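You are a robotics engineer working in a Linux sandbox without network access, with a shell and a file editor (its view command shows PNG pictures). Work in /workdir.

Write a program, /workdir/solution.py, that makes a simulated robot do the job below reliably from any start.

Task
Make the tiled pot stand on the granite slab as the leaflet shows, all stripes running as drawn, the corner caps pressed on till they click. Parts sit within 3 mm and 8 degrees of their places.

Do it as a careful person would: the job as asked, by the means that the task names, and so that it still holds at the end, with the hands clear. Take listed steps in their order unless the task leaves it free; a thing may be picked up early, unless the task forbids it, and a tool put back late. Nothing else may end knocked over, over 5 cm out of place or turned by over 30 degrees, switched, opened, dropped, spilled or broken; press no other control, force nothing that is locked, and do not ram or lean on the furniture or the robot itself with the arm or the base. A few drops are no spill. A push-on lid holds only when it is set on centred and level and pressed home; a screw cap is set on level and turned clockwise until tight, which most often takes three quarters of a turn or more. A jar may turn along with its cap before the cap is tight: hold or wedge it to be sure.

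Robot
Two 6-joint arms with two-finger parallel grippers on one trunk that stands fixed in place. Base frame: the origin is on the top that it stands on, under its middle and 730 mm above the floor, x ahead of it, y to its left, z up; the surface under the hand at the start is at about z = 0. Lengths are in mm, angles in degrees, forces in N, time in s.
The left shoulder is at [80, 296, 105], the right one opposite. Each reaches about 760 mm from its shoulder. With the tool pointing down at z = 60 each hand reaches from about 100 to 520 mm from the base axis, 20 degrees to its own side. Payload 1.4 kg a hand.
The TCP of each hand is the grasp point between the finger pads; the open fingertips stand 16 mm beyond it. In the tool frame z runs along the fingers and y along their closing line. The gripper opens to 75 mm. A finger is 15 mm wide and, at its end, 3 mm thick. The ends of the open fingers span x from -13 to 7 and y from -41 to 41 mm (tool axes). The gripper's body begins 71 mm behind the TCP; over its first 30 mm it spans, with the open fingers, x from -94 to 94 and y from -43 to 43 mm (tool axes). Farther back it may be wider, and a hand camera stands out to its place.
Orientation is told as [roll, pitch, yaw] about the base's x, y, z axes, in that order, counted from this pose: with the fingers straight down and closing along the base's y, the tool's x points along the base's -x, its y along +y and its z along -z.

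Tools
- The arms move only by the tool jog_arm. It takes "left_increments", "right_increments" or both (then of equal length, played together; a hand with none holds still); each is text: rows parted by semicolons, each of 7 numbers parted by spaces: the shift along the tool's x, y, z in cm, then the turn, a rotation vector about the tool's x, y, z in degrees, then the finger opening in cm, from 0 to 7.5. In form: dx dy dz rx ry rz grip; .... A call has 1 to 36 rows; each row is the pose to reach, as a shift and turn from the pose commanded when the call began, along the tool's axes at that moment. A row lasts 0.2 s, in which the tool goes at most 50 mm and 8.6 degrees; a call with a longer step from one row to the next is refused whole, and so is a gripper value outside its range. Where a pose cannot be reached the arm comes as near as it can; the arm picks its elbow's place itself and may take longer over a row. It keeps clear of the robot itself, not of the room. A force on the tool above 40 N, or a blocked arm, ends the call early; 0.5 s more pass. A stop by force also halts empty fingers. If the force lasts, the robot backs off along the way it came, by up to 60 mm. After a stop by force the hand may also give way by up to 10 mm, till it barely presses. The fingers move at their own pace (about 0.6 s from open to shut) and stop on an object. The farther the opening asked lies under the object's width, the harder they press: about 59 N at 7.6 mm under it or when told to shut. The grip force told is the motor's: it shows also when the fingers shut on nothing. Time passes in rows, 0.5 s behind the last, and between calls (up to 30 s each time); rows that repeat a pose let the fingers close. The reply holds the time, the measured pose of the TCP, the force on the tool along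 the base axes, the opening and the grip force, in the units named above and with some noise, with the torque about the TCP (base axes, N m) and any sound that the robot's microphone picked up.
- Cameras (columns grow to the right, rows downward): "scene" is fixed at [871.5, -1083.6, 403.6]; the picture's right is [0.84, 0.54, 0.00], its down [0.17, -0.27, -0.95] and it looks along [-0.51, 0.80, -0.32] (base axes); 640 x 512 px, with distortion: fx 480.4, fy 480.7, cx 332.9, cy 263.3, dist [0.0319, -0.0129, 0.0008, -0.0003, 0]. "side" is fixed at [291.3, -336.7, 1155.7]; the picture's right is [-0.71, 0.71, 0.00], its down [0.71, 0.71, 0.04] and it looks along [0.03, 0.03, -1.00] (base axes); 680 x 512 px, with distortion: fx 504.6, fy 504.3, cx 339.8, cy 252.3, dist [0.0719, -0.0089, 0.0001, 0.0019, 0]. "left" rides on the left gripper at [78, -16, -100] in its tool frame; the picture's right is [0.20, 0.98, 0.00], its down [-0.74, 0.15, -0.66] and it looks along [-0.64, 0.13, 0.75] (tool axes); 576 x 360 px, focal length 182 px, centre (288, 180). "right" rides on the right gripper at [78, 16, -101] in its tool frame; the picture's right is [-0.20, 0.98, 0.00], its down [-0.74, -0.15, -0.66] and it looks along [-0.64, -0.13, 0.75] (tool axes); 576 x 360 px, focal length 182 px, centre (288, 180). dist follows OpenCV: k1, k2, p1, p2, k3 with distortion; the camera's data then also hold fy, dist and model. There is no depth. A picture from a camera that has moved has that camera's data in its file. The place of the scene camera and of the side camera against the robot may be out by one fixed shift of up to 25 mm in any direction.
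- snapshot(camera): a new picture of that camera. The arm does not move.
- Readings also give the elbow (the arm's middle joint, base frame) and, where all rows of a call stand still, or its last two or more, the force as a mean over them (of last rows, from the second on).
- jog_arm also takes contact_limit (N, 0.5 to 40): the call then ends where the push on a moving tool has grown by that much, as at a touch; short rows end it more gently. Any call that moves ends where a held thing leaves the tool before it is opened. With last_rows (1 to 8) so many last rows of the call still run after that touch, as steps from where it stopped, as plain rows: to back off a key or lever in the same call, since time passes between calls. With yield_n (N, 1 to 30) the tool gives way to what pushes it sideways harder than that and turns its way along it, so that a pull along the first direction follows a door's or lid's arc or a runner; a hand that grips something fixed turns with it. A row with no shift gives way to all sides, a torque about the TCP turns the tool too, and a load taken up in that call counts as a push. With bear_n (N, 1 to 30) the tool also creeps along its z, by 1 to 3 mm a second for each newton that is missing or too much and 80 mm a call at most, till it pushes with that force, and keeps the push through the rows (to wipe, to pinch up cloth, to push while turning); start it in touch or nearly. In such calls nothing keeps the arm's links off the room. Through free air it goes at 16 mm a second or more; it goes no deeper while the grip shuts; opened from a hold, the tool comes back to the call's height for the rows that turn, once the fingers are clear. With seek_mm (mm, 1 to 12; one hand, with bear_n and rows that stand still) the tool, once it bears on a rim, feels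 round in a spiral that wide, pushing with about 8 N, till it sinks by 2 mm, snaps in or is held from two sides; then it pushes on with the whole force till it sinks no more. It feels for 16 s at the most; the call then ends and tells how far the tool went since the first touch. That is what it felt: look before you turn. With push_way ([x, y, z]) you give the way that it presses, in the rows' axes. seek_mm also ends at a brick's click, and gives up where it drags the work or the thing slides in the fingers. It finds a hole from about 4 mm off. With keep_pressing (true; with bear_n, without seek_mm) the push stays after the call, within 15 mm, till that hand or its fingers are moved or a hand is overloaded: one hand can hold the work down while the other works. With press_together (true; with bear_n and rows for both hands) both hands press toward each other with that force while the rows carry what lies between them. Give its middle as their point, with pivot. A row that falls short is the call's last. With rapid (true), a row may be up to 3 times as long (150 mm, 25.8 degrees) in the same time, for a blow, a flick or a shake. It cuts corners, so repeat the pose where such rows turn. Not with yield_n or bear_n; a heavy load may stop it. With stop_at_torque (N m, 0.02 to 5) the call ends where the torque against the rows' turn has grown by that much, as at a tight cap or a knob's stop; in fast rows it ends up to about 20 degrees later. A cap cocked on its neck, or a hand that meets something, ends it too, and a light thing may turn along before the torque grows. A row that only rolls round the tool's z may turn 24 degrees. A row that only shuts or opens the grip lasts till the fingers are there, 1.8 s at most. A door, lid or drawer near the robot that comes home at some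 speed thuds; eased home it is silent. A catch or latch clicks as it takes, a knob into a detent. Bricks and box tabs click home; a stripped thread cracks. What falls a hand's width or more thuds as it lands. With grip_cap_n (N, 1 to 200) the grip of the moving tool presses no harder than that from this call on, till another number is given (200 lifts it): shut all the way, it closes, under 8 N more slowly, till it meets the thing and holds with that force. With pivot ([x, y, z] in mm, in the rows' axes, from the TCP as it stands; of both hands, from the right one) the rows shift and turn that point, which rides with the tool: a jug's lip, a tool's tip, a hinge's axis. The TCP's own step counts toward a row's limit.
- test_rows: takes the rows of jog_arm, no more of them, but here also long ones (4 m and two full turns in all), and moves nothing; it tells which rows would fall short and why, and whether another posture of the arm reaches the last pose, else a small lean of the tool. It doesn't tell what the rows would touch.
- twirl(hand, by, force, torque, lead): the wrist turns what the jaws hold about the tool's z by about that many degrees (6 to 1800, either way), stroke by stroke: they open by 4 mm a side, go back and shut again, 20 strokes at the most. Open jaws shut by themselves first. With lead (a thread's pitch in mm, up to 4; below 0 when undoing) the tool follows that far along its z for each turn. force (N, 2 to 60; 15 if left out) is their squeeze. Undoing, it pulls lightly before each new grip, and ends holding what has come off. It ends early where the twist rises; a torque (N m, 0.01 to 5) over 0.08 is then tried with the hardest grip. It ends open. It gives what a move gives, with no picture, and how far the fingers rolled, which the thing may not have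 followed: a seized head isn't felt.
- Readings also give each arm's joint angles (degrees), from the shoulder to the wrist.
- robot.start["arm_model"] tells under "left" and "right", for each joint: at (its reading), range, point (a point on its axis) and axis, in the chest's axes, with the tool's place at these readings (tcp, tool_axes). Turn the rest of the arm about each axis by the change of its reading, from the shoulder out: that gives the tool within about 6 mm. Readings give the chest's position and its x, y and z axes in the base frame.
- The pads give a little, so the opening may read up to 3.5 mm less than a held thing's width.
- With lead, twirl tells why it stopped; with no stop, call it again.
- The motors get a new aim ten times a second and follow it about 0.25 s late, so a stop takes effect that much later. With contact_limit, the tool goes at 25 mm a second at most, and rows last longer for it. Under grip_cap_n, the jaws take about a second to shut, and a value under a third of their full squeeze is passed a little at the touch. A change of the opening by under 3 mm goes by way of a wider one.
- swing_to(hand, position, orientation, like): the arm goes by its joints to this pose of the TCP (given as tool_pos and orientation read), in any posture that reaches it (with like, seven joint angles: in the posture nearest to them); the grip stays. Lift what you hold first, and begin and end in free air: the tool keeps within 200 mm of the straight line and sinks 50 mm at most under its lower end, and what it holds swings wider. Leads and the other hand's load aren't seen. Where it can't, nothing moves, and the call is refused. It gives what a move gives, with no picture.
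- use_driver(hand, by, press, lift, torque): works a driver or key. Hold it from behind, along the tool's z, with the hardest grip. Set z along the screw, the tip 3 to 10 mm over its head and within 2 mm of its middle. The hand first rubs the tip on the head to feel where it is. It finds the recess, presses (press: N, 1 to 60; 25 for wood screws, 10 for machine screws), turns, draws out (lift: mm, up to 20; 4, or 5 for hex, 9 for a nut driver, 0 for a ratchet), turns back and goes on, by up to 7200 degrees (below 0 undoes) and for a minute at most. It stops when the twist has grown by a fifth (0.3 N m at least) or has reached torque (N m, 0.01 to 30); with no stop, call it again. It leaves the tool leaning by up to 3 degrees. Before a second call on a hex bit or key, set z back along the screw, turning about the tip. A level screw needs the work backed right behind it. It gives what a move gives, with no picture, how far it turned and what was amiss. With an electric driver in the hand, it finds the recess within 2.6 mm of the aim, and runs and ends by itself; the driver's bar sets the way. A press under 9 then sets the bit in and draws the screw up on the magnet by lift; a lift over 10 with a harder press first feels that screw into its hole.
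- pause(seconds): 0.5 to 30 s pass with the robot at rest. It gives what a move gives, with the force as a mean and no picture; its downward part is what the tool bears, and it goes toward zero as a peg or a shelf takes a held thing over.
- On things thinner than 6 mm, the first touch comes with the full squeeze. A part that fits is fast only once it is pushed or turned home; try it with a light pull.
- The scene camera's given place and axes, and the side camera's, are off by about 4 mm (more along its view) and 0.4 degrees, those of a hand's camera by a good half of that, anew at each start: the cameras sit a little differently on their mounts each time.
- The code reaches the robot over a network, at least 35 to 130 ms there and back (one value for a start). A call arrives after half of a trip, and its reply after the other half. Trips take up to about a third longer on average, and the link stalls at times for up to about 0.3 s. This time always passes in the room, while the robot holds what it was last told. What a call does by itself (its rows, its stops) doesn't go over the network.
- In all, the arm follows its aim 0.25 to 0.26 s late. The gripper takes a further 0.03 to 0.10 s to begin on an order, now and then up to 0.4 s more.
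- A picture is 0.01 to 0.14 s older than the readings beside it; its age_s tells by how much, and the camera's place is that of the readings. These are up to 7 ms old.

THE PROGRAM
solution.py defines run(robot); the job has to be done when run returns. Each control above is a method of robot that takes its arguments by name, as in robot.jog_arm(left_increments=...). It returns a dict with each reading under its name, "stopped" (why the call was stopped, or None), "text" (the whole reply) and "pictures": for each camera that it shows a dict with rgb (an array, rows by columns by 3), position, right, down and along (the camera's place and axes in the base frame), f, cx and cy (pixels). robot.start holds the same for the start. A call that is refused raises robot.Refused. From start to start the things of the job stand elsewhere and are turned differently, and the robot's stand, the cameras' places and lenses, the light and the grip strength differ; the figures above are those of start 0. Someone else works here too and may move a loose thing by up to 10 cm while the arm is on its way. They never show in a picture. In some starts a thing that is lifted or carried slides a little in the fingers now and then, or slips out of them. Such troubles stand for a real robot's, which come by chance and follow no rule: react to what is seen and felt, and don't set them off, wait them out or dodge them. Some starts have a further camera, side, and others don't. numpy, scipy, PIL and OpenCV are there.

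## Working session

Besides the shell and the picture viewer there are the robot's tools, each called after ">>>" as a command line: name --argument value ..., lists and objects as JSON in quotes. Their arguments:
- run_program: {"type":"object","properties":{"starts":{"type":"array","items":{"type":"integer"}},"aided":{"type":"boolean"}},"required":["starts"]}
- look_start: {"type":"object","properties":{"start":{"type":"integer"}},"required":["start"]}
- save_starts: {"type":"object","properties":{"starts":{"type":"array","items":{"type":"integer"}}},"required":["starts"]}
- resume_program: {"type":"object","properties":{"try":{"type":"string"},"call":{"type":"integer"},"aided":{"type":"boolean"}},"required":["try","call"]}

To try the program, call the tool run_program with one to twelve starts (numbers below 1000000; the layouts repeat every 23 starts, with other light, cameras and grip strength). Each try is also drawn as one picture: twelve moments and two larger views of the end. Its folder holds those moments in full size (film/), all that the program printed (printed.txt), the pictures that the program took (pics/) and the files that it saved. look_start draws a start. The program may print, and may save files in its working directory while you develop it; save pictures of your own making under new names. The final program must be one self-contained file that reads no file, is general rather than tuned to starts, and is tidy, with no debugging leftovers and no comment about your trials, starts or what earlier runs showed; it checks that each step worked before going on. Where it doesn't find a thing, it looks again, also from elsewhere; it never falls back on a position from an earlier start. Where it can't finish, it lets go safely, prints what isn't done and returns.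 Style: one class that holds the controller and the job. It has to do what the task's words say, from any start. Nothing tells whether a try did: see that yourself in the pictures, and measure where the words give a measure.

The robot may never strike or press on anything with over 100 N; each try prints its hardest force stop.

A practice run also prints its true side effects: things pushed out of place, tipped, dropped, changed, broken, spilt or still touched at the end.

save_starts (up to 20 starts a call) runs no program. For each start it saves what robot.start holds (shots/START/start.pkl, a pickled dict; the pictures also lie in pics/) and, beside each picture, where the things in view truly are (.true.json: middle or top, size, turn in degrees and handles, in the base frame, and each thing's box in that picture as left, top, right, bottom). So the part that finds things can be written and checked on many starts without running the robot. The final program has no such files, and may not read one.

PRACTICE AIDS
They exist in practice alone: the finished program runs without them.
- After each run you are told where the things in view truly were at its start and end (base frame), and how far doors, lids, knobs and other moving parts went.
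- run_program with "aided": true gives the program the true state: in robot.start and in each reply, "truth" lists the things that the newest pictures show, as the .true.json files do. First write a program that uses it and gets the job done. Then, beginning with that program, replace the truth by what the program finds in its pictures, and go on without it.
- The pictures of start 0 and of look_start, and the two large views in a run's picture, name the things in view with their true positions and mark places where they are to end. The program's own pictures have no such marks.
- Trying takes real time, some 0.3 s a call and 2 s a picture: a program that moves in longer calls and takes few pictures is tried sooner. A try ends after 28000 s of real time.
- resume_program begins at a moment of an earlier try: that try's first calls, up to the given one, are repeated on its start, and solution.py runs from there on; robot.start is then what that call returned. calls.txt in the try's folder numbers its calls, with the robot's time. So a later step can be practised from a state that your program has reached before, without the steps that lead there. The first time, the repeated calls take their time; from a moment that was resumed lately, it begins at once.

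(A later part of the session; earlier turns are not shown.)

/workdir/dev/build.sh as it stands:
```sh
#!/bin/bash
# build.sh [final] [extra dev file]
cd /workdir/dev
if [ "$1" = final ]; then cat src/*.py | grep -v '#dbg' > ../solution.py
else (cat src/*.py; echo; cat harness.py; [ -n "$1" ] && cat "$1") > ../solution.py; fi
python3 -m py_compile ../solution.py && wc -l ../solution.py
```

```bash
cd /workdir/dev; cat src/b_vision.py
```

```text
def hand_mask(mount, opening):
    """1 where the camera sees past its own gripper."""
    mask = np.zeros(PICTURE, np.float32)
    mask[3:-3, 3:-3] = 1
    fingers = project(carry(inverse(mount), finger_corners(opening)))
    for finger in fingers:
        for section in range(len(FINGER) - 1):
            fill_hull(mask, finger[section:section + 2].reshape(-1, 2), 0)
    body = [(x, y, z) for x in (-92, 12) for y in (-45, 45) for z in (-62, -100)]
    fill_hull(mask, project(carry(inverse(mount), np.array(body, float))), 0)
    return cv2.erode(mask, np.ones((5, 5), np.uint8))


def finger_edges(opening):
    """The fingers' outline as their own camera sees it, in the tool frame."""
    edges = []
    for sign, finger in zip((1, -1), finger_corners(opening)):
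        for start, end, dark in ((finger[0, 3], finger[1, 3], (0, -sign, 0)),
                                 (finger[1, 3], finger[2, 3], (0, -sign, 0)),
                                 (finger[0, 2], finger[0, 3], (0, 0, -1)),
                                 (finger[0, 2], finger[0, 0], (0, sign, 0)),
                                 (finger[0, 0], finger[1, 0], (0, sign, 0))):
            trim = 0.2 * (end - start)
            edges.append(straight_edge(start + trim, end - trim, dark, spacing=2))
    return np.vstack(edges)


def quarters(eye):
    """The four quarter turns, each with the eye as it is seen from the turned frame."""
    return [(turn, turn[:3, :3].T @ eye) for turn in spin(2, np.arange(4) * 90.0)]


def slab_edges(eye, ribs=True):
    """The slab's rim and the sides of its ribs as they show to an eye in its frame."""
    edges = []
    for turn, (_, ahead, _) in quarters(eye):
        y, z = ((SLAB_HALF, SLAB_BOTTOM + BEVEL) if ahead > SLAB_HALF
                else (SLAB_HALF - BEVEL, SLAB_TOP))
        lines = [straight_edge((-94, y, z), (94, y, z), (0, 1, 0), LIGHT, 5)]
        for rib, cell in itertools.product((-1.5, -0.5, 0.5, 1.5), (-1, 0, 1)) if ribs else ():
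            y, z = rib * PITCH + RIB_WIDTH / 2, SLAB_TOP
            if ahead < y:
                y, z = y - BEVEL / 2, z + RIB_HEIGHT
            lines.append(straight_edge((cell * PITCH - 18, y, z), (cell * PITCH + 18, y, z),
                                       (0, -1, 0), LIGHT, 6))
        edges.append(moved_edges(turn, np.vstack(lines)))
    return np.vstack(edges)


def part_edges(kind, eye):
    """A part's outline and stripes as they show to an eye in its frame."""
    if kind == "cap":
        radius, toward = HALF[kind][0], np.arctan2(eye[1], eye[0])
        half = np.linspace(-1.35, 1.35, 14)
        sides = [straight_edge(radius * way + (0, 0, 2), radius * way + (0, 0, THICKNESS - 2),
                               way, BRASS, 2)
                 for way in np.outer((1, -1), (-np.sin(toward), np.cos(toward), 0))]
        return np.vstack([round_edge((0, 0, THICKNESS), radius, toward + np.pi + half, 1, BRASS),
                          round_edge((0, 0, THICKNESS), radius + BEVEL, toward + half, 1, ANY),
                          round_edge((0, 0, 0), radius, toward + half, 1, BRASS), *sides])
    edges, bands = [], BANDS.get(kind, ())
    for index, (turn, (_, ahead, _)) in enumerate(quarters(eye)):
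        along, out = HALF[kind][::-1] if index % 2 else HALF[kind]
        side = (ahead - out) * THICKNESS * FOCUS / length(eye) ** 2       # its breadth in pixels
        y = out - BEVEL / 2
        lines = [straight_edge((2 - along, y, z), (along - 2, y, z), (0, 1, 0), ANY,
                               1.5 if along < 10 else 4)
                 for z in ((THICKNESS,) if side < 0 else (0,) if side < 2.5 else (THICKNESS, 0))]
        for (limit, inner), (_, outer) in zip(bands, bands[1:]):
            if abs(inner - outer) > 0.25 and (kind == "centre" or index % 2 == 0):
                half = (limit if kind == "centre" else along) - 2
                lines.append(straight_edge((-half, limit, THICKNESS), (half, limit, THICKNESS),
                                           (0, np.sign(inner - outer), 0), LIGHT, 4))
        if kind == "strip" and index % 2 == 0:
            lines.append(round_edge((DOWEL, 0, THICKNESS), HOLE_RADIUS, np.arange(18) * np.pi / 9,
                                    -1, ANY))
        edges.append(moved_edges(turn, np.vstack(lines)))
    return np.vstack(edges)


def unhidden(eye, edges, parts):
    """Which edge samples none of these parts hides or crowds."""
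    seen = np.ones(len(edges), bool)
    for part in parts:
        seen &= ~hidden(eye, edges[:, :3], part.pose, half_size(part.kind) + 1)
    return seen


def top_view(view, height, scale, span):
    """The picture laid out on a level plane round the camera.

    Returns the image, where it is valid, and the plane's point at its first pixel.
    """
    corner = view.camera[:2, 3] - span
    steps = np.arange(0, 2 * span, scale)
    x, y = np.meshgrid(corner[0] + steps, corner[1] + steps)
    pixels = project(carry(inverse(view.camera), np.stack([x, y, 0 * x + height], axis=-1)))
    return sample(view.image, pixels), sample(view.clear, pixels) > 0.99, corner


def best_matches(image, patterns, floor, spacing, most):
    """Peaks of the correlation with any (pattern, mask), as (score, column, row, index)."""
    size = len(patterns[0][0])
    scores = np.nan_to_num([cv2.matchTemplate(image, pattern, cv2.TM_CCOEFF_NORMED, mask=mask)
                            for pattern, mask in patterns], posinf=0, neginf=0)
    score = scores.max(axis=0)
    peaks = (score >= cv2.dilate(score, np.ones((spacing, spacing), np.uint8))) & (score > floor)
    found = [(score[row, column], column + size / 2 - 0.5, row + size / 2 - 0.5,
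              scores[:, row, column].argmax()) for row, column in zip(*np.nonzero(peaks))]
    return sorted(found, reverse=True)[:most]


def turned_grid(half, scale, yaw):
    """x and y, in a turned frame, of the pixels of a square pattern."""
    steps = np.arange(-half, half + 0.01, scale, dtype=np.float32)
    x, y = np.meshgrid(steps, steps)
    cosine, sine = np.float32(np.cos(np.radians(yaw))), np.float32(np.sin(np.radians(yaw)))
    return x * cosine + y * sine, y * cosine - x * sine


def fit_slab(view, guess, placed, spread, reaches=(5, 3, 2, 1.5)):
    """Refines the slab's pose by its own edges and those of the parts placed on it.

    The fit is sound if the edges meet the picture's in both directions, at the rim and inside.
    """
    eye = (inverse(guess) @ view.camera)[:3, 3]
    groups = [(None, slab_edges(eye))] + [
        (part, moved_edges(part.pose, part_edges(part.kind, carry(inverse(part.pose), eye[None])[0])))
        for part in placed if part.kind != "cap"]
    blockers = list(placed)
    if view.held is not None:
        blockers.append(Record(kind=view.held.kind, pose=inverse(guess) @ view.tool @ view.held.pose))
    edges = np.vstack([edges[unhidden(eye, edges, [part for part in blockers if part is not owner])]
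                       for owner, edges in groups])
    fit = fit_pose(view, inverse(view.camera) @ guess, edges, spread, reaches)
    fit.sound = fit.count > 50
    if fit.sound:
        group = 2 * (np.abs(fit.edges[:, :2]).max(axis=1) > SLAB_HALF - 1) + (
            np.abs(fit.edges[:, 3]) > 0.7)
        fit.groups = [(int(np.sum(group == k)), round(float(fit.met[group == k].mean()), 2)) for k in range(4) if np.any(group == k)]  #dbg
        fit.sound = all(fit.met[group == k].mean() > 0.5 for k in range(4) if np.sum(group == k) > 9)
    return fit


def find_slab(view, placed=(), yaws=np.arange(0, 90, 7.5), least=120):
    """Finds the slab anywhere in a picture, from a rough place of the camera."""
    scale = 5.0
    top, valid, corner = top_view(view, SLAB_TOP, scale, 620)
    grey = top.mean(axis=2)
    grey[~valid] = np.median(grey[valid])
    patterns = []
    for yaw in yaws:
        x, y = turned_grid(150, scale, yaw)
        points = np.stack([x, y, 0 * x + SLAB_TOP + 1], axis=-1)
        bright = np.maximum(np.abs(x), np.abs(y)) < SLAB_HALF
        for part in placed:
            if part.kind == "strip":
                bright &= box_distance(points, part.pose, half_size("strip")) > 0
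        patterns.append((np.float32(bright), None))
    fits, spread = [], (30, 30, 25, 4, 4, 10)
    for _, column, row, index in best_matches(grey, patterns, 0.4, 15, 3):
        guess = flat(*(corner + scale * np.array([column, row])), yaws[index])
        pose = inverse(view.camera) @ guess
        rim = fit_pose(view, pose, slab_edges(inverse(pose)[:3, 3], ribs=False), spread,
                       (14, 10, 6, 4))
        fits += [fit_slab(view, start, placed, spread, (8, 6, 4, 3, 2, 1.5))
                 for start in (guess, view.camera @ rim.pose)]
    fits = [fit for fit in fits if fit.count > least and fit.share > (0.65 if placed else 0.8)
            and lean(view.camera @ fit.pose) < 10]
    return max(fits, key=lambda fit: fit.count, default=None)


def find_leaflet(views, slab):
    """The leaflet's frame, from its bright foot of known width on the dark table."""
    scale, yaws = 5.0, np.arange(-70, 70.1, 2.0)
    x, y = np.meshgrid(np.arange(0, 1100, scale), np.arange(-850, 850, scale))
    ground = np.stack([x, y, 0 * x], axis=-1)
    weight = np.full(x.shape, 1e-3)
    total = 0.5 * weight
    for view in views:
        seen = carry(inverse(view.camera), ground)
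        pixels = project(seen)
        near = (sample(view.clear, pixels) > 0.99) * (300 / length(seen)) ** 4
        shade = sample(view.image, pixels).mean(axis=2) / view.table
        total += near * np.clip(2 * (shade - 1.25), 0, 1)
        weight += near
    bright = np.float32(total / weight)
    bright[box_distance(ground, slab, np.full(3, SLAB_HALF + 10)) <= 0] = 0
    scores = []
    for yaw in yaws:
        depth, side = turned_grid(340, scale, yaw)
        side = np.abs(side) - LEAFLET_HALF
        areas = ((1, (side < 0) & (depth > 0) & (depth < 35)),
                 (-1, (side < 60) & (depth < 0) & (depth > -35)),
                 (-0.4, (side > 0) & (side < 40) & (depth > 0) & (depth < 25)),
                 (-0.6, (side > 20) & (side < 100) & (depth > 0) & (depth < 120)))
        kernel = sum(sign * area / area.sum() for sign, area in areas)
        scores.append(cv2.filter2D(bright, -1, np.float32(kernel)))
    far = np.maximum(length(ground - slab[:3, 3]) - 350, 0)
    scores = (np.array(scores) - far / 1500) * (x > 250)
    index, row, column = np.unravel_index(scores.argmax(), scores.shape)
    debug("leaflet", x[row, column], y[row, column], yaws[index], float(scores.max()), float((scores * (np.hypot(x - x[row, column], y - y[row, column]) > 150)).max()))  #dbg
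    return flat(x[row, column], y[row, column], yaws[index]) if scores.max() > 0.3 else None


@lru_cache(None)
def appearance(kind, yaw, scale, blur):
    """A part on the table as seen from above, with each pixel's distance outside it."""
    half = np.ceil((1.2 * max(HALF[kind]) + 7) / scale) * scale
    x, y = np.abs(turned_grid(half, scale / 2, yaw))
    out = (np.hypot(x, y) - HALF[kind][0] if kind == "cap"
           else np.maximum(x - HALF[kind][0], y - HALF[kind][1]))
    image = np.float32(out < 0)
    if kind in BANDS:
        limits, shades = np.transpose(BANDS[kind] + ((np.inf, TABLE_SHADE),))
        across = np.where((out > 0) | (kind == "centre"), np.maximum(x, y), y)
        image = np.float32(shades[np.searchsorted(limits, across)])
    return cv2.GaussianBlur(image, (0, 0), 2 * blur / scale)[::2, ::2].copy(), out[::2, ::2]


def stand_out(view, kind, colours):
    """The colour feature in which a kind of part differs most from the table."""
    red, green, blue = np.moveaxis(colours / view.tint / view.table, -1, 0)
    if kind == "cap":
        return np.float32(np.clip((red + green) / 2 - 1.4 * blue, 0, 0.6))
    if kind == "strip":
        return np.float32(np.clip((red - green) / (red + green + 0.3) - 0.01, 0, 0.11))
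    return np.float32(np.minimum((red + green + blue) / 3, 5))


def resemblance(view, kind, pose, strict=False):
    """How well the picture shows a part of this kind at a pose in the camera's frame, 0 to 1.

    A strict judgement wants nearly all of the part in view, and in its usual colour.
    """
    whole = 0.85 if strict else 0.4
    blur = round(max(1, 1.1 * length(pose[:3, 3]) / FOCUS))
    pattern, out = appearance(kind, 0, 1.5, blur)
    steps = 1.5 * (np.arange(len(out)) - len(out) // 2)
    x, y = np.meshgrid(steps, steps)
    upper, lower = (project(carry(pose, np.stack([x, y, 0 * x + z], axis=-1)))
                    for z in (THICKNESS, 0))
    colours, clear = sample(view.image, upper), sample(view.clear, upper) > 0.99
    inside, ring = clear & (out < -2), clear & (out > 3) & (out < 9)
    if inside.sum() < whole * np.sum(out < -2) or not ring.any():
        return 0.0
    value = stand_out(view, kind, colours)
    red, green, blue = colours[inside].mean(axis=0) / view.tint / view.table
    view.colour = (float((red - blue) / (red + blue)), float(green))  #dbg
    low, high, dark, bright = COLOURS[kind]
    if strict and not (low < (red - blue) / (red + blue + 1e-6) < high and dark < green < bright):
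        return 0.0
    if kind in BANDS:
        shading = np.linalg.qr(np.c_[x[inside], y[inside], np.ones(inside.sum())])[0]
        seen, drawn = (one[inside] - shading @ (one[inside] @ shading) for one in (value, pattern))
        return seen @ drawn / (length(seen) * length(drawn) + 1e-9)
    limit = max(np.median(value[inside]) / 2, 0.2 if kind == "cap" else 0.015)
    beside = np.minimum(value, stand_out(view, kind, sample(view.image, lower))) < limit
    ends = [beside[ring & (sign * x > HALF[kind][0])] for sign in (1, -1)]
    free = min(np.mean(zone) if len(zone) else 1 - whole / 2 for zone in [beside[ring]] + ends)
    return np.mean(value[inside] > limit) * min(1, 0.3 + free)


def match_holes(view, pose):
    """A strip's pose in the camera's frame, moved so that its holes meet the picture's; or None."""
    along = np.arange(-86.0, 87)
    lines = np.stack(np.broadcast_arrays(along[:, None], (0, 6, -6), THICKNESS), axis=-1)
    pixels = project(carry(pose, lines))
    middle, *sides = np.moveaxis(sample(view.image, pixels), 1, 0)
    contrast = np.min([length(middle - side) / (length(side) + 5) for side in sides], axis=0)
    contrast *= (sample(view.clear, pixels) > 0.99).all(axis=1)
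    contrast = np.minimum(contrast, 0.4)
    plain, holes = np.convolve(contrast, np.ones(7) / 7, "same"), {}
    for place in (DOWEL, -DOWEL):
        peak = np.argmax(plain * (np.abs(along - place) < 33))
        if plain[peak] > 0.14:
            holes[place] = np.average(along, weights=contrast ** 2 * (np.abs(along - along[peak]) < 7))
    if not holes:
        return None
    top = pose @ shift(x=np.mean([seen - place for place, seen in holes.items()]), z=THICKNESS)
    if len(holes) == 2:
        top[:3, 3] *= 2 * DOWEL / (holes[DOWEL] - holes[-DOWEL])
    return top @ shift(z=-THICKNESS)


def fit_part(view, kind, guess, spread, reaches=(5, 3, 2, 1.5), others=(), strict=False,
             pivot=np.eye(4)):
    """Refines a part's world pose; the result tells how well the picture bears it out.

    spread counts along and about the axes of the pivot, a pose in the part's frame.
    """
    edges = part_edges(kind, (inverse(guess) @ view.camera)[:3, 3])
    edges = edges[unhidden(view.camera[:3, 3], moved_edges(guess, edges), others)]
    edges, prior = moved_edges(inverse(pivot), edges), inverse(view.camera) @ guess @ pivot
    start, holed = prior, True
    if kind == "strip":
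        start = fit_pose(view, prior, edges, np.multiply(spread, (0.01, 1, 0.01, 0.01, 0.01, 1)),
                         reaches).pose
        matched = match_holes(view, start @ inverse(pivot))
        holed = matched is not None
        start, reaches = matched @ pivot if holed else start, (4, 3, 2, 1.5)
    fit = fit_pose(view, prior, edges, spread, reaches, start)
    pose = fit.pose @ inverse(pivot)
    return Record(kind=kind, pose=view.camera @ pose, share=fit.share, count=fit.count,
                  likeness=holed * resemblance(view, kind, pose, strict),
                  sharpness=FOCUS / length(pose[:3, 3]))


def find_parts(view, span, stray=None):
    """The parts that lie on the table within span of the camera.

    With stray, the parts of that kind that lie any way up on or against the slab instead.
    """
    found, height = [], SLAB_TOP + RIB_HEIGHT if stray else 0.0
    spread = (6, 6, 8, 6, 6, 6) if stray else (6, 6, 1.5, 0.3, 0.3, 6)
    for kinds, scale, step in ((TILES, 2.5, 10), (("cap",), 2.5, 180), (("strip",), 3.5, 4)):
        if stray and stray not in kinds:
            continue
        top, valid, corner = top_view(view, height + THICKNESS, scale, span)
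        image = stand_out(view, kinds[0], top)
        image[~valid] = kinds is TILES
        image += 0.01 * np.random.default_rng(0).standard_normal(image.shape, np.float32)
        choices = [(kind, yaw) for kind in ([stray] if stray else kinds)
                   for yaw in range(0, 90 if kind == "centre" else 180, step)]
        border = 12 if "strip" in kinds else 0 if stray in TILES else None
        patterns = [(pattern, None if border is None else np.float32(out < border))
                    for kind, yaw in choices for pattern, out in [appearance(kind, yaw, scale, 2)]]
        for _, column, row, index in best_matches(image, patterns, 0.5, int(25 / scale), 30):
            kind, yaw = choices[index]
            guess = flat(*(corner + scale * np.array([column, row])), yaw, height)
            if kind in ("grey", "cream") and not stray:
                trials = [(kind, guess @ spin(2, turn)) for kind in TILES[1:] for turn in (0, 90)]
                kind, guess = max(trials, key=lambda trial: resemblance(
                    view, trial[0], inverse(view.camera) @ trial[1], strict=True))
            part = fit_part(view, kind, guess, spread, (6, 4, 2.5, 1.5)[not stray:], strict=not stray)
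            part.colour = getattr(view, "colour", None)  #dbg
            if part.likeness > 0.72 and part.share > 0.45:
                found.append(part)
    return found


def sharpness(arm, postures, points):
    """Pixels to the mm with which each posture's camera would show each point."""
    cameras = tool_pose(arm, postures) @ arm.mount
    seen = carry(inverse(cameras), points)
    distance = length(seen)
    rise = np.maximum(cameras[:, 2, 3:] - points[:, 2], 0) / distance
    clear = sample(hand_mask(arm.mount, arm.opening), project(seen)) > 0.99
    return clear * FOCUS * np.sqrt(rise) / distance
```

```bash
cd /workdir/dev; ./build.sh; ls ../runs
```

```text
1824 ../solution.py
003_start2
004_start25
004_start7
004_start9
005_start9
006_start0
006_start1
006_start12
006_start15
006_start19
006_start3
007_start0
007_start11
007_start13
007_start19
008_start17
008_start2
```

>>> run_program --starts '[2,17,4,6]'

```text
start 2: the program ran to its end; ended at 1334 s after 631 calls; force stops 0; side effects: none; picture: runs/009_start2/film.png
truly, at the start (base frame, mm): granite slab middle [330.0, -50.0, 12.0], turned -90.0 degrees; brown centre tile middle [481.0, -42.0, 6.0], turned -148.0 degrees; grey striped tile middle [288.0, 199.0, 6.0], turned 100.0 degrees; grey striped tile middle [349.0, 121.0, 6.0], turned -79.0 degrees; grey striped tile middle [264.0, 394.0, 6.0], turned -91.0 degrees; grey striped tile middle [89.0, 80.0, 6.0], turned 72.0 degrees; cream striped tile middle [498.0, 237.0, 6.0], turned 23.0 degrees; cream striped tile middle [118.0, -23.0, 6.0], turned 122.0 degrees; cream striped tile middle [200.0, 137.0, 6.0], turned 163.0 degrees; cream striped tile middle [433.0, 141.0, 6.0], turned -109.0 degrees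; walnut edge strip middle [170.0, -147.0, 6.0], turned -69.0 degrees; walnut edge strip middle [368.0, -253.0, 6.0], turned -21.0 degrees; walnut edge strip middle [140.0, -422.0, 6.0], turned -40.0 degrees; walnut edge strip middle [470.0, -392.0, 6.0], turned 60.0 degrees; brass corner cap middle [499.0, -220.0, 6.0], turned 114.0 degrees; brass corner cap middle [475.0, -158.0, 6.0], turned -88.0 degrees
truly, at the end (base frame, mm): granite slab middle [330.0, -50.0, 12.0], turned -90.0 degrees; brown centre tile middle [330.0, -50.0, 22.0], turned 180.0 degrees; grey striped tile middle [330.0, -102.0, 22.0], turned -1.0 degrees; grey striped tile middle [128.0, 482.0, 6.0], turned 0.0 degrees; grey striped tile middle [330.0, 2.0, 22.0], turned -180.0 degrees; grey striped tile middle [89.0, 80.0, 6.0], turned 72.0 degrees; cream striped tile middle [498.0, 237.0, 6.0], turned 23.0 degrees; cream striped tile middle [118.0, -23.0, 6.0], turned 122.0 degrees; cream striped tile middle [200.0, 137.0, 6.0], turned 163.0 degrees; cream striped tile middle [433.0, 141.0, 6.0], turned -109.0 degrees; walnut edge strip middle [329.0, -139.0, 22.0], turned -180.0 degrees; walnut edge strip middle [419.0, -50.0, 22.0], turned 90.0 degrees; walnut edge strip middle [140.0, -422.0, 6.0], turned -40.0 degrees; walnut edge strip middle [470.0, -392.0, 6.0], turned 60.0 degrees; brass corner cap middle [420.0, 40.0, 23.0], turned 156.0 degrees; brass corner cap middle [419.0, -140.0, 23.0], turned -58.0 degrees
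Stopped: a grey tile could not be found or put in its place
Not done: 2 x grey tile not in place
Not done: 4 x cream tile not in place

start 17: the program ran to its end; ended at 2793 s after 1214 calls; force stops 0; side effects: none; picture: runs/009_start17/film.png
truly, at the start (base frame, mm): granite slab middle [330.0, 50.0, 12.0], turned -90.0 degrees; brown centre tile middle [321.0, 380.0, 6.0], turned -125.0 degrees; grey striped tile middle [171.0, 112.0, 6.0], turned 60.0 degrees; grey striped tile middle [145.0, 206.0, 6.0], turned 145.0 degrees; grey striped tile middle [458.0, 238.0, 6.0], turned 29.0 degrees; grey striped tile middle [428.0, 480.0, 6.0], turned 14.0 degrees; cream striped tile middle [229.0, 213.0, 6.0], turned -54.0 degrees; cream striped tile middle [138.0, 410.0, 6.0], turned 80.0 degrees; cream striped tile middle [377.0, 229.0, 6.0], turned 146.0 degrees; cream striped tile middle [427.0, 393.0, 6.0], turned 125.0 degrees; walnut edge strip middle [544.0, -215.0, 6.0], turned 155.0 degrees; walnut edge strip middle [285.0, -139.0, 6.0], turned -21.0 degrees; walnut edge strip middle [374.0, -240.0, 6.0], turned 18.0 degrees; walnut edge strip middle [283.0, -359.0, 6.0], turned -30.0 degrees; brass corner cap middle [169.0, -29.0, 6.0], turned -125.0 degrees; brass corner cap middle [535.0, -316.0, 6.0], turned -177.0 degrees
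truly, at the end (base frame, mm): granite slab middle [336.0, 53.0, 12.0], turned -93.0 degrees; brown centre tile middle [335.0, 53.0, 22.0], turned 177.0 degrees; grey striped tile middle [284.0, 56.0, 22.0], turned 87.0 degrees; grey striped tile middle [388.0, 51.0, 22.0], turned 87.0 degrees; grey striped tile middle [333.0, 2.0, 22.0], turned -3.0 degrees; cream striped tile middle [287.0, 108.0, 22.0], turned 87.0 degrees; cream striped tile middle [281.0, 4.0, 22.0], turned -3.0 degrees; cream striped tile middle [234.0, 361.0, 6.0], turned 120.0 degrees; cream striped tile middle [385.0, -2.0, 22.0], turned 87.0 degrees; walnut edge strip middle [425.0, 48.0, 22.0], turned -93.0 degrees; walnut edge strip middle [340.0, 143.0, 22.0], turned -3.0 degrees; walnut edge strip middle [331.0, -36.0, 22.0], turned -3.0 degrees; walnut edge strip middle [246.0, 57.0, 22.0], turned 87.0 degrees; brass corner cap middle [242.0, -32.0, 23.0], turned 93.0 degrees; brass corner cap middle [251.0, 147.0, 22.0], turned -48.0 degrees; brass corner cap middle [420.0, -41.0, 23.0], turned -60.0 degrees
Stopped: a cream tile could not be found or put in its place
Not done: 2 x cream tile not in place

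start 4: the program ran to its end; ended at 839 s after 394 calls; force stops 0; side effects: none; picture: runs/009_start4/film.png
truly, at the start (base frame, mm): granite slab middle [295.0, -52.0, 12.0], turned -1.0 degrees; brown centre tile middle [317.0, 137.0, 6.0], turned -49.0 degrees; grey striped tile middle [229.0, 205.0, 6.0], turned -29.0 degrees; grey striped tile middle [345.0, 359.0, 6.0], turned 161.0 degrees; grey striped tile middle [437.0, 270.0, 6.0], turned -11.0 degrees; grey striped tile middle [346.0, 274.0, 6.0], turned 138.0 degrees; cream striped tile middle [95.0, 80.0, 6.0], turned 48.0 degrees; cream striped tile middle [169.0, 320.0, 6.0], turned 138.0 degrees; cream striped tile middle [466.0, -50.0, 6.0], turned 4.0 degrees; cream striped tile middle [423.0, 152.0, 6.0], turned 134.0 degrees; walnut edge strip middle [323.0, -230.0, 6.0], turned 11.0 degrees; walnut edge strip middle [305.0, -330.0, 6.0], turned -180.0 degrees; walnut edge strip middle [306.0, -499.0, 6.0], turned -68.0 degrees; walnut edge strip middle [495.0, -367.0, 6.0], turned -37.0 degrees; brass corner cap middle [480.0, -158.0, 6.0], turned -139.0 degrees; brass corner cap middle [487.0, -207.0, 6.0], turned -36.0 degrees
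truly, at the end (base frame, mm): granite slab middle [295.0, -52.0, 12.0], turned -1.0 degrees; brown centre tile middle [317.0, 137.0, 6.0], turned -49.0 degrees; grey striped tile middle [229.0, 205.0, 6.0], turned -29.0 degrees; grey striped tile middle [345.0, 359.0, 6.0], turned 161.0 degrees; grey striped tile middle [437.0, 270.0, 6.0], turned -11.0 degrees; grey striped tile middle [346.0, 274.0, 6.0], turned 138.0 degrees; cream striped tile middle [95.0, 80.0, 6.0], turned 48.0 degrees; cream striped tile middle [169.0, 320.0, 6.0], turned 138.0 degrees; cream striped tile middle [457.0, 23.0, 6.0], turned 4.0 degrees; cream striped tile middle [423.0, 152.0, 6.0], turned 134.0 degrees; walnut edge strip middle [133.0, -478.0, 6.0], turned 0.0 degrees; walnut edge strip middle [297.0, 37.0, 22.0], turned 178.0 degrees; walnut edge strip middle [306.0, -499.0, 6.0], turned -68.0 degrees; walnut edge strip middle [254.0, -328.0, 6.0], turned 60.0 degrees; brass corner cap middle [387.0, 36.0, 22.0], turned -99.0 degrees; brass corner cap middle [383.0, -143.0, 22.0], turned 152.0 degrees
Stopped: a edge strip could not be found or put in its place
Not done: 2 x edge strip not in place
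Not done: 1 x centre tile not in place
Not done: 4 x grey tile not in place
Not done: 4 x cream tile not in place

start 6: the program ran to its end; ended at 201 s after 82 calls; force stops 0; side effects: stand corner is still touched; picture: runs/009_start6/film.png
truly, at the start (base frame, mm): granite slab middle [424.0, -164.0, 12.0], turned -43.0 degrees; brown centre tile middle [159.0, -6.0, 6.0], turned 30.0 degrees; grey striped tile middle [358.0, -377.0, 6.0], turned -8.0 degrees; grey striped tile middle [22.0, -138.0, 6.0], turned 14.0 degrees; grey striped tile middle [306.0, 22.0, 6.0], turned -155.0 degrees; grey striped tile middle [261.0, 217.0, 6.0], turned 139.0 degrees; cream striped tile middle [103.0, -83.0, 6.0], turned -153.0 degrees; cream striped tile middle [492.0, -22.0, 6.0], turned 137.0 degrees; cream striped tile middle [214.0, 92.0, 6.0], turned 71.0 degrees; cream striped tile middle [140.0, -166.0, 6.0], turned -84.0 degrees; walnut edge strip middle [545.0, -238.0, 6.0], turned 50.0 degrees; walnut edge strip middle [399.0, -552.0, 6.0], turned 69.0 degrees; walnut edge strip middle [584.0, -300.0, 6.0], turned 54.0 degrees; walnut edge strip middle [622.0, -466.0, 6.0], turned 86.0 degrees; brass corner cap middle [650.0, -206.0, 6.0], turned -43.0 degrees; brass corner cap middle [484.0, -413.0, 6.0], turned -88.0 degrees
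truly, at the end (base frame, mm): granite slab middle [424.0, -164.0, 12.0], turned -43.0 degrees; brown centre tile middle [159.0, -6.0, 6.0], turned 30.0 degrees; grey striped tile middle [358.0, -377.0, 6.0], turned -8.0 degrees; grey striped tile middle [22.0, -138.0, 6.0], turned 14.0 degrees; grey striped tile middle [306.0, 22.0, 6.0], turned -155.0 degrees; grey striped tile middle [261.0, 217.0, 6.0], turned 139.0 degrees; cream striped tile middle [103.0, -83.0, 6.0], turned -153.0 degrees; cream striped tile middle [492.0, -22.0, 6.0], turned 137.0 degrees; cream striped tile middle [214.0, 92.0, 6.0], turned 71.0 degrees; cream striped tile middle [140.0, -166.0, 6.0], turned -84.0 degrees; walnut edge strip middle [545.0, -238.0, 6.0], turned 50.0 degrees; walnut edge strip middle [399.0, -552.0, 6.0], turned 69.0 degrees; walnut edge strip middle [584.0, -300.0, 6.0], turned 54.0 degrees; walnut edge strip middle [622.0, -466.0, 6.0], turned 86.0 degrees; brass corner cap middle [650.0, -206.0, 6.0], turned -43.0 degrees; brass corner cap middle [298.0, -169.0, 22.0], turned -31.0 degrees
Stopped: a corner cap could not be found or put in its place
Not done: 3 x corner cap not in place
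Not done: 4 x edge strip not in place
Not done: 1 x centre tile not in place
Not done: 4 x grey tile not in place
Not done: 4 x cream tile not in place
```

```bash
cd /workdir/runs; grep -v models 009_start6/debug.txt | cut -c1-220 | head -70
```

```text
[14] fingers 0.97 [ 0.61 -1.46 -3.77]
[24] fingers 1.00 [-0.34  2.81 -1.82]
[24] slab moved 30.17
[24] leaflet 560.00 -10.00 46.00 0.63 0.25
[24] no route left [ 35. -10. 105.  84.  90. 110.] [-90. -10. 105.  84.  90.   0.]
[24] no route left [ 35. -10. 105.  84.  90. 110.] [-105.  -10.  105.   84.   90.    0.]
[24] no route left [ 35. -10. 105.  84.  90. 110.] [-120.  -10.  105.   84.   90.    0.]
[24] no route left [ 35. -10. 105.  84.  90. 110.] [-135.  -10.  105.   84.   90.    0.]
[54] leaflet 555.00 -5.00 44.00 0.69 0.22
[54] choose cap right [ 478.21 -407.06] tilt 0.00 4.35
[54] no route left [ 59.86  14.43  76.73  66.37  99.64 108.67] [-90. -10. 105.  84.  90.   0.]
[54] no route left [ 59.86  14.43  76.73  66.37  99.64 108.67] [-105.  -10.  105.   84.   90.    0.]
[54] no route left [ 59.86  14.43  76.73  66.37  99.64 108.67] [-120.  -10.  105.   84.   90.    0.]
[54] no route left [ 59.86  14.43  76.73  66.37  99.64 108.67] [-135.  -10.  105.   84.   90.    0.]
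[57] part cap [ 3.32 -1.82  0.42  0.03 -0.13  0.  ] z 0.59 0.88 1.00
[58] descend [-0.06  0.44 -0.56 -0.27 -0.23 -0.03] [0.25 0.65 0.6  0.55 0.55 0.38] [ 0.2 -0.4  1.4]
[59] part cap [ 0.67  0.24 -0.52 -0.02  0.18 -0.  ] z 0.08 1.00 1.00
[59] pick miss [-2.2  -0.29  1.06] [ 0.2 -0.4  1.4]
[60] closed 17.60
[63] held [-0.82 -0.12 -0.02  0.01  0.47 -0.  ] 0.88 [-1.53 -0.11  0.02 -0.05  3.07 -0.  ] 0.91 0.95
[63] slab [ 0.8   1.01  0.61 -0.02 -0.04  0.14] 419 0.99 [(168, 0.99), (168, 0.99), (32, 1.0), (56, 0.96)]
[63] MISS cap 0 [-2.89 -2.83 28.84  0.95  0.33 -1.02] [1.3 0.  0.4]
[64] descend [-0.35 -0.37  0.24  0.2  -0.23 -0.29] [0.21 0.91 0.26 0.39 0.41 0.36] [ 0.  -0.6  0.7]
[65] held [-0.75 -0.03 -0.1   0.    0.49 -0.  ] 0.88 [-1.6  -0.06 -0.25 -0.13  4.09 -0.  ] 0.96 1.00
[65] slab [-0.29  0.   -0.09  0.03  0.13 -0.15] 371 0.98 [(141, 0.98), (156, 0.99), (25, 0.96), (56, 0.96)]
[65] MISS cap 1 [ 0.04  1.1  11.25 -0.06  0.25  0.21] [ 0.  -0.6  0.7]
[66] descend [ 0.22 -0.2   0.21 -0.08 -0.04  0.24] [0.01 0.69 0.4  0.51 0.27 0.19] [ 0.6 -1.2  7.1]
[67] held [-0.97 -0.23  0.02 -0.02  0.79 -0.  ] 0.83 [-1.88 -0.18  0.04 -0.11  4.29 -0.  ] 0.96 1.00
[67] slab [-0.01 -0.13 -0.02  0.07 -0.05  0.04] 350 0.97 [(129, 0.96), (156, 0.99), (20, 0.85), (56, 0.96)]
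[67] MISS cap 2 [ 0.27 -0.36  0.07  3.06 -1.95  0.06] [ 0.6 -1.2  7.1]
[68] opened 25.90
[70] slab [-0.66 -0.11  0.82  0.05  0.09 -0.09] 391 0.98 [(143, 0.99), (163, 0.99), (37, 0.92), (56, 0.96)]
[70] JUDGE cap [ 0.02 -0.15  2.01  0.24  0.44 -0.  ] 0.90 1.00 True
[70] no route left [  0. -10. 105.  84.  90.   0.] [-90. -10. 105.  84.  90.   0.]
[70] no route left [  0. -10. 105.  84.  90.   0.] [-105.  -10.  105.   84.   90.    0.]
[70] no route left [  0. -10. 105.  84.  90.   0.] [-120.  -10.  105.   84.   90.    0.]
[70] no route left [  0. -10. 105.  84.  90.   0.] [-135.  -10.  105.   84.   90.    0.]
[72] part cap [-0.01 -0.2   2.43  2.04 -1.55 -0.  ] z 18.43 0.96 1.00
[73] heard snap 1
[73] descend [ 0.14  0.02 -0.72 -0.99  0.09  0.15] [0.01 0.69 0.4  0.51 0.27 0.19] [-0.8 -3.2 15.1]
[73] pressed [-0.8 -3.2 15.1] [-0.45  0.07  2.87] [ 0.27 -0.37 -2.87] (0, 0, 0)
[74] choose cap right [ 575.14 -109.7 ] tilt 22.00 5.50
[74] no route left [  0. -10. 105.  84.  90.   0.] [-90. -10. 105.  84.  90.   0.]
[74] no route left [  0. -10. 105.  84.  90.   0.] [-105.  -10.  105.   84.   90.    0.]
[74] no route left [  0. -10. 105.  84.  90.   0.] [-120.  -10.  105.   84.   90.    0.]
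[74] no route left [  0. -10. 105.  84.  90.   0.] [-135.  -10.  105.   84.   90.    0.]
[76] part cap [ 2.04  2.33 -1.28  0.06 -0.05 -0.  ] z -1.54 1.00 1.00
[77] descend [0.25 0.76 1.41 1.31 0.16 0.18] [0.01 0.65 0.4  0.51 0.27 0.19] [ 3.  -0.2  1.9]
[78] part cap [ 1.45  0.18  0.56 -0.06 -0.02  0.  ] z -0.98 1.00 1.00
[78] pick miss [-2.64 -2.81 -1.15] [ 3.  -0.2  1.9]
[79] descend [ 0.17  0.06 -0.15 -0.25  0.29  0.26] [0.15 1.11 1.25 1.3  0.37 0.3 ] [ 1.8  0.3 -0.7]
[80] part cap [ 0.38 -0.1  -0.18  0.02 -0.01 -0.  ] z -1.16 1.00 1.00
[80] pick miss [ 0.07 -0.86 -0.7 ] [ 1.8  0.3 -0.7]
[81] closed 18.00
[82] no route right [20.7  68.55 14.26 74.67 91.88 -1.93] [  2.16  10.53 106.75  40.07  89.88  -7.29]
[82] no route right [20.7  68.55 14.26 74.67 91.88 -1.93] [38.   27.49 83.52 46.25 95.67  7.48]
[82] no route right [20.7  68.55 14.26 74.67 91.88 -1.93] [17.05 44.05 56.97 55.95 91.63 -2.71]
[82] spot [ 210. -390.]
[82] no route right [20.7  68.55 14.26 74.67 91.88 -1.93] [-21.89 -23.36 138.7   59.45 113.97  74.6 ]
[82] spot [ 210. -210.]
[82] no route right [20.7  68.55 14.26 74.67 91.88 -1.93] [ 39.79 -22.87 138.22  59.84 113.68  76.44]
[82] spot [ 240. -300.]
[82] no route right [20.7  68.55 14.26 74.67 91.88 -1.93] [  8.73 -21.8  137.73  59.02 113.78  75.29]
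[82] spot [ 210. -450.]
[82] no route right [20.7  68.55 14.26 74.67 91.88 -1.93] [-50.85 -15.51 133.73  54.01  71.39 -72.06]
[82] spot [ 210. -150.]
[82] no route right [20.7  68.55 14.26 74.67 91.88 -1.93] [ 38.89 -15.3  133.41  53.97  70.7  -72.25]
[82] spot [ 270. -360.]
[82] no route right [20.7  68.55 14.26 74.67 91.88 -1.93] [ -9.37 -16.08 134.35  49.96 111.33  56.17]
[82] spot [ 270. -240.]
```

```bash
cd /workdir/runs; for s in 2 17 4 6; do echo start $s; ls -l --time-style=full-iso 009_start$s | grep -E "state_" | sort -k7 | awk '{print $7,$9}' | awk 'NR==1||NR%14==0{printf "%s %s; ", substr($1,1,8),$2} END{print substr($1,1,8),$2}'; tail -1 009_start$s/debug.txt; du -sh 009_start$s; done; ls 009_start2 | grep -v state; head -80 009_start2/calls.txt | tail -30 | cut -c1-150; df -h /workdir | tail -1; nproc
```

```text
start 2
20:02:32 state_50.pk; 20:06:52 state_127.pk; 20:08:53 state_170.pk; 20:12:26 state_230.pk; 20:16:22 state_302.pk; 20:26:29 state_433.pk; 20:33:29 state_545.pk; 20:39:29 state_end.pk
[631] cpu 192.73
166M	009_start2
start 17
20:03:01 state_54.pk; 20:06:31 state_113.pk; 20:16:57 state_260.pk; 20:20:43 state_341.pk; 20:26:37 state_441.pk; 20:29:51 state_505.pk; 20:42:21 state_619.pk; 20:56:04 state_769.pk; 21:03:59 state_876.pk; 21:29:33 state_1074.pk; 21:51:12 state_end.pk
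[1214] cpu 176.94
287M	009_start17
start 4
20:02:56 state_52.pk; 20:07:20 state_129.pk; 20:10:23 state_201.pk; 20:13:58 state_263.pk; 20:22:03 state_end.pk
[394] cpu 117.41
109M	009_start4
start 6
20:02:56 state_54.pk; 20:05:28 state_end.pk
[82] cpu 99.94
27M	009_start6
calls.txt
debug.txt
film
film.png
log.pk
pics
printed.txt
solution.py
51 137.2 s jog_arm
52 139.9 s jog_arm
53 139.9 s snapshot
54 143.4 s jog_arm
55 143.4 s snapshot
56 145.1 s jog_arm
57 147.4 s jog_arm
58 150.1 s jog_arm
59 150.2 s snapshot
60 153.1 s jog_arm
61 153.2 s snapshot
62 157.3 s jog_arm
63 157.3 s snapshot
64 159.0 s jog_arm
65 161.0 s jog_arm
66 161.1 s snapshot
67 167.1 s jog_arm
68 167.1 s snapshot
69 170.6 s jog_arm
70 170.6 s snapshot
71 174.7 s jog_arm
72 174.7 s snapshot
73 176.3 s jog_arm
74 178.7 s jog_arm
75 182.4 s jog_arm
76 182.4 s snapshot
77 185.3 s jog_arm
78 185.4 s snapshot
79 189.5 s jog_arm
80 189.5 s snapshot
/dev/vda        252G  3.0G   79G   4% /
2
```

```bash
cd /workdir/runs; cat > ../dev/tm.py <<'E'
import sys,glob,os,re
for d in sys.argv[1:]:
    T={int(l.split()[0]):(float(l.split()[1]),l.split()[3]) for l in open(d+'/calls.txt') if l[0].isdigit()}
    S=sorted((int(re.findall(r'_(\d+)\.pk',f)[0]),os.path.getmtime(f)) for f in glob.glob(d+'/state_*.pk') if 'end' not in f)
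    S=[s for s in S if s[0] in T]
    S=S[::max(1,len(S)//12)]
    for (a,ta),(b,tb) in zip(S,S[1:]):
        n=sum(T[i][1]=='snapshot' for i in range(a+1,b+1))
        print(d[-10:],a,b,'sim %.0f real %.0f ratio %.2f pics %d calls %d'%(T[b][0]-T[a][0],tb-ta,(tb-ta)/max(T[b][0]-T[a][0],1),n,b-a-n))
E
python3 ../dev/tm.py 009_start17 009_start2; ps aux --sort=-%cpu | head -5
```

```text
09_start17 54 109 sim 133 real 203 ratio 1.53 pics 23 calls 32
09_start17 109 206 sim 227 real 411 ratio 1.81 pics 38 calls 59
09_start17 206 301 sim 190 real 350 ratio 1.84 pics 37 calls 58
09_start17 301 361 sim 118 real 145 ratio 1.23 pics 23 calls 37
09_start17 361 441 sim 174 real 307 ratio 1.77 pics 31 calls 49
09_start17 441 488 sim 83 real 151 ratio 1.83 pics 17 calls 30
09_start17 488 538 sim 82 real 146 ratio 1.78 pics 17 calls 33
09_start17 538 678 sim 405 real 1051 ratio 2.60 pics 48 calls 92
09_start17 678 788 sim 245 real 529 ratio 2.16 pics 42 calls 68
09_start17 788 857 sim 124 real 235 ratio 1.90 pics 27 calls 42
09_start17 857 1016 sim 383 real 1124 ratio 2.94 pics 62 calls 97
09_start17 1016 1185 sim 434 real 1566 ratio 3.61 pics 64 calls 105
009_start2 50 89 sim 103 real 151 ratio 1.46 pics 15 calls 24
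009_start2 89 135 sim 81 real 129 ratio 1.59 pics 18 calls 28
009_start2 135 157 sim 38 real 55 ratio 1.46 pics 10 calls 12
009_start2 157 173 sim 39 real 55 ratio 1.39 pics 8 calls 8
009_start2 173 194 sim 63 real 92 ratio 1.46 pics 10 calls 11
009_start2 194 232 sim 80 real 122 ratio 1.53 pics 16 calls 22
009_start2 232 280 sim 97 real 137 ratio 1.42 pics 19 calls 29
009_start2 280 323 sim 118 real 246 ratio 2.08 pics 19 calls 24
009_start2 323 395 sim 183 real 322 ratio 1.76 pics 25 calls 47
009_start2 395 434 sim 64 real 130 ratio 2.04 pics 17 calls 22
009_start2 434 492 sim 106 real 218 ratio 2.06 pics 24 calls 34
009_start2 492 552 sim 107 real 225 ratio 2.09 pics 25 calls 35
009_start2 552 601 sim 96 real 198 ratio 2.08 pics 18 calls 31
USER       PID %CPU %MEM    VSZ   RSS TTY      STAT START   TIME COMMAND
root      2402  0.4  0.0      0     0 ?        I    18:59   0:50 [kdamond.0]
root         1  0.4  0.3  67596 13132 ?        S<Ll 17:38   1:12 /process_api --firecracker-init --addr 0.0.0.0:2024 --max-ws-buffer-size 32768 --block-local-connections --log-vsock-port 5002 --control-vsock-port 5001 --listen-vsock-port 2024 --tcp-readiness-only --auth-required
root      3345  0.0  0.0      0     0 ?        I    19:59   0:01 [kworker/1:1-virtio_vsock]
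```

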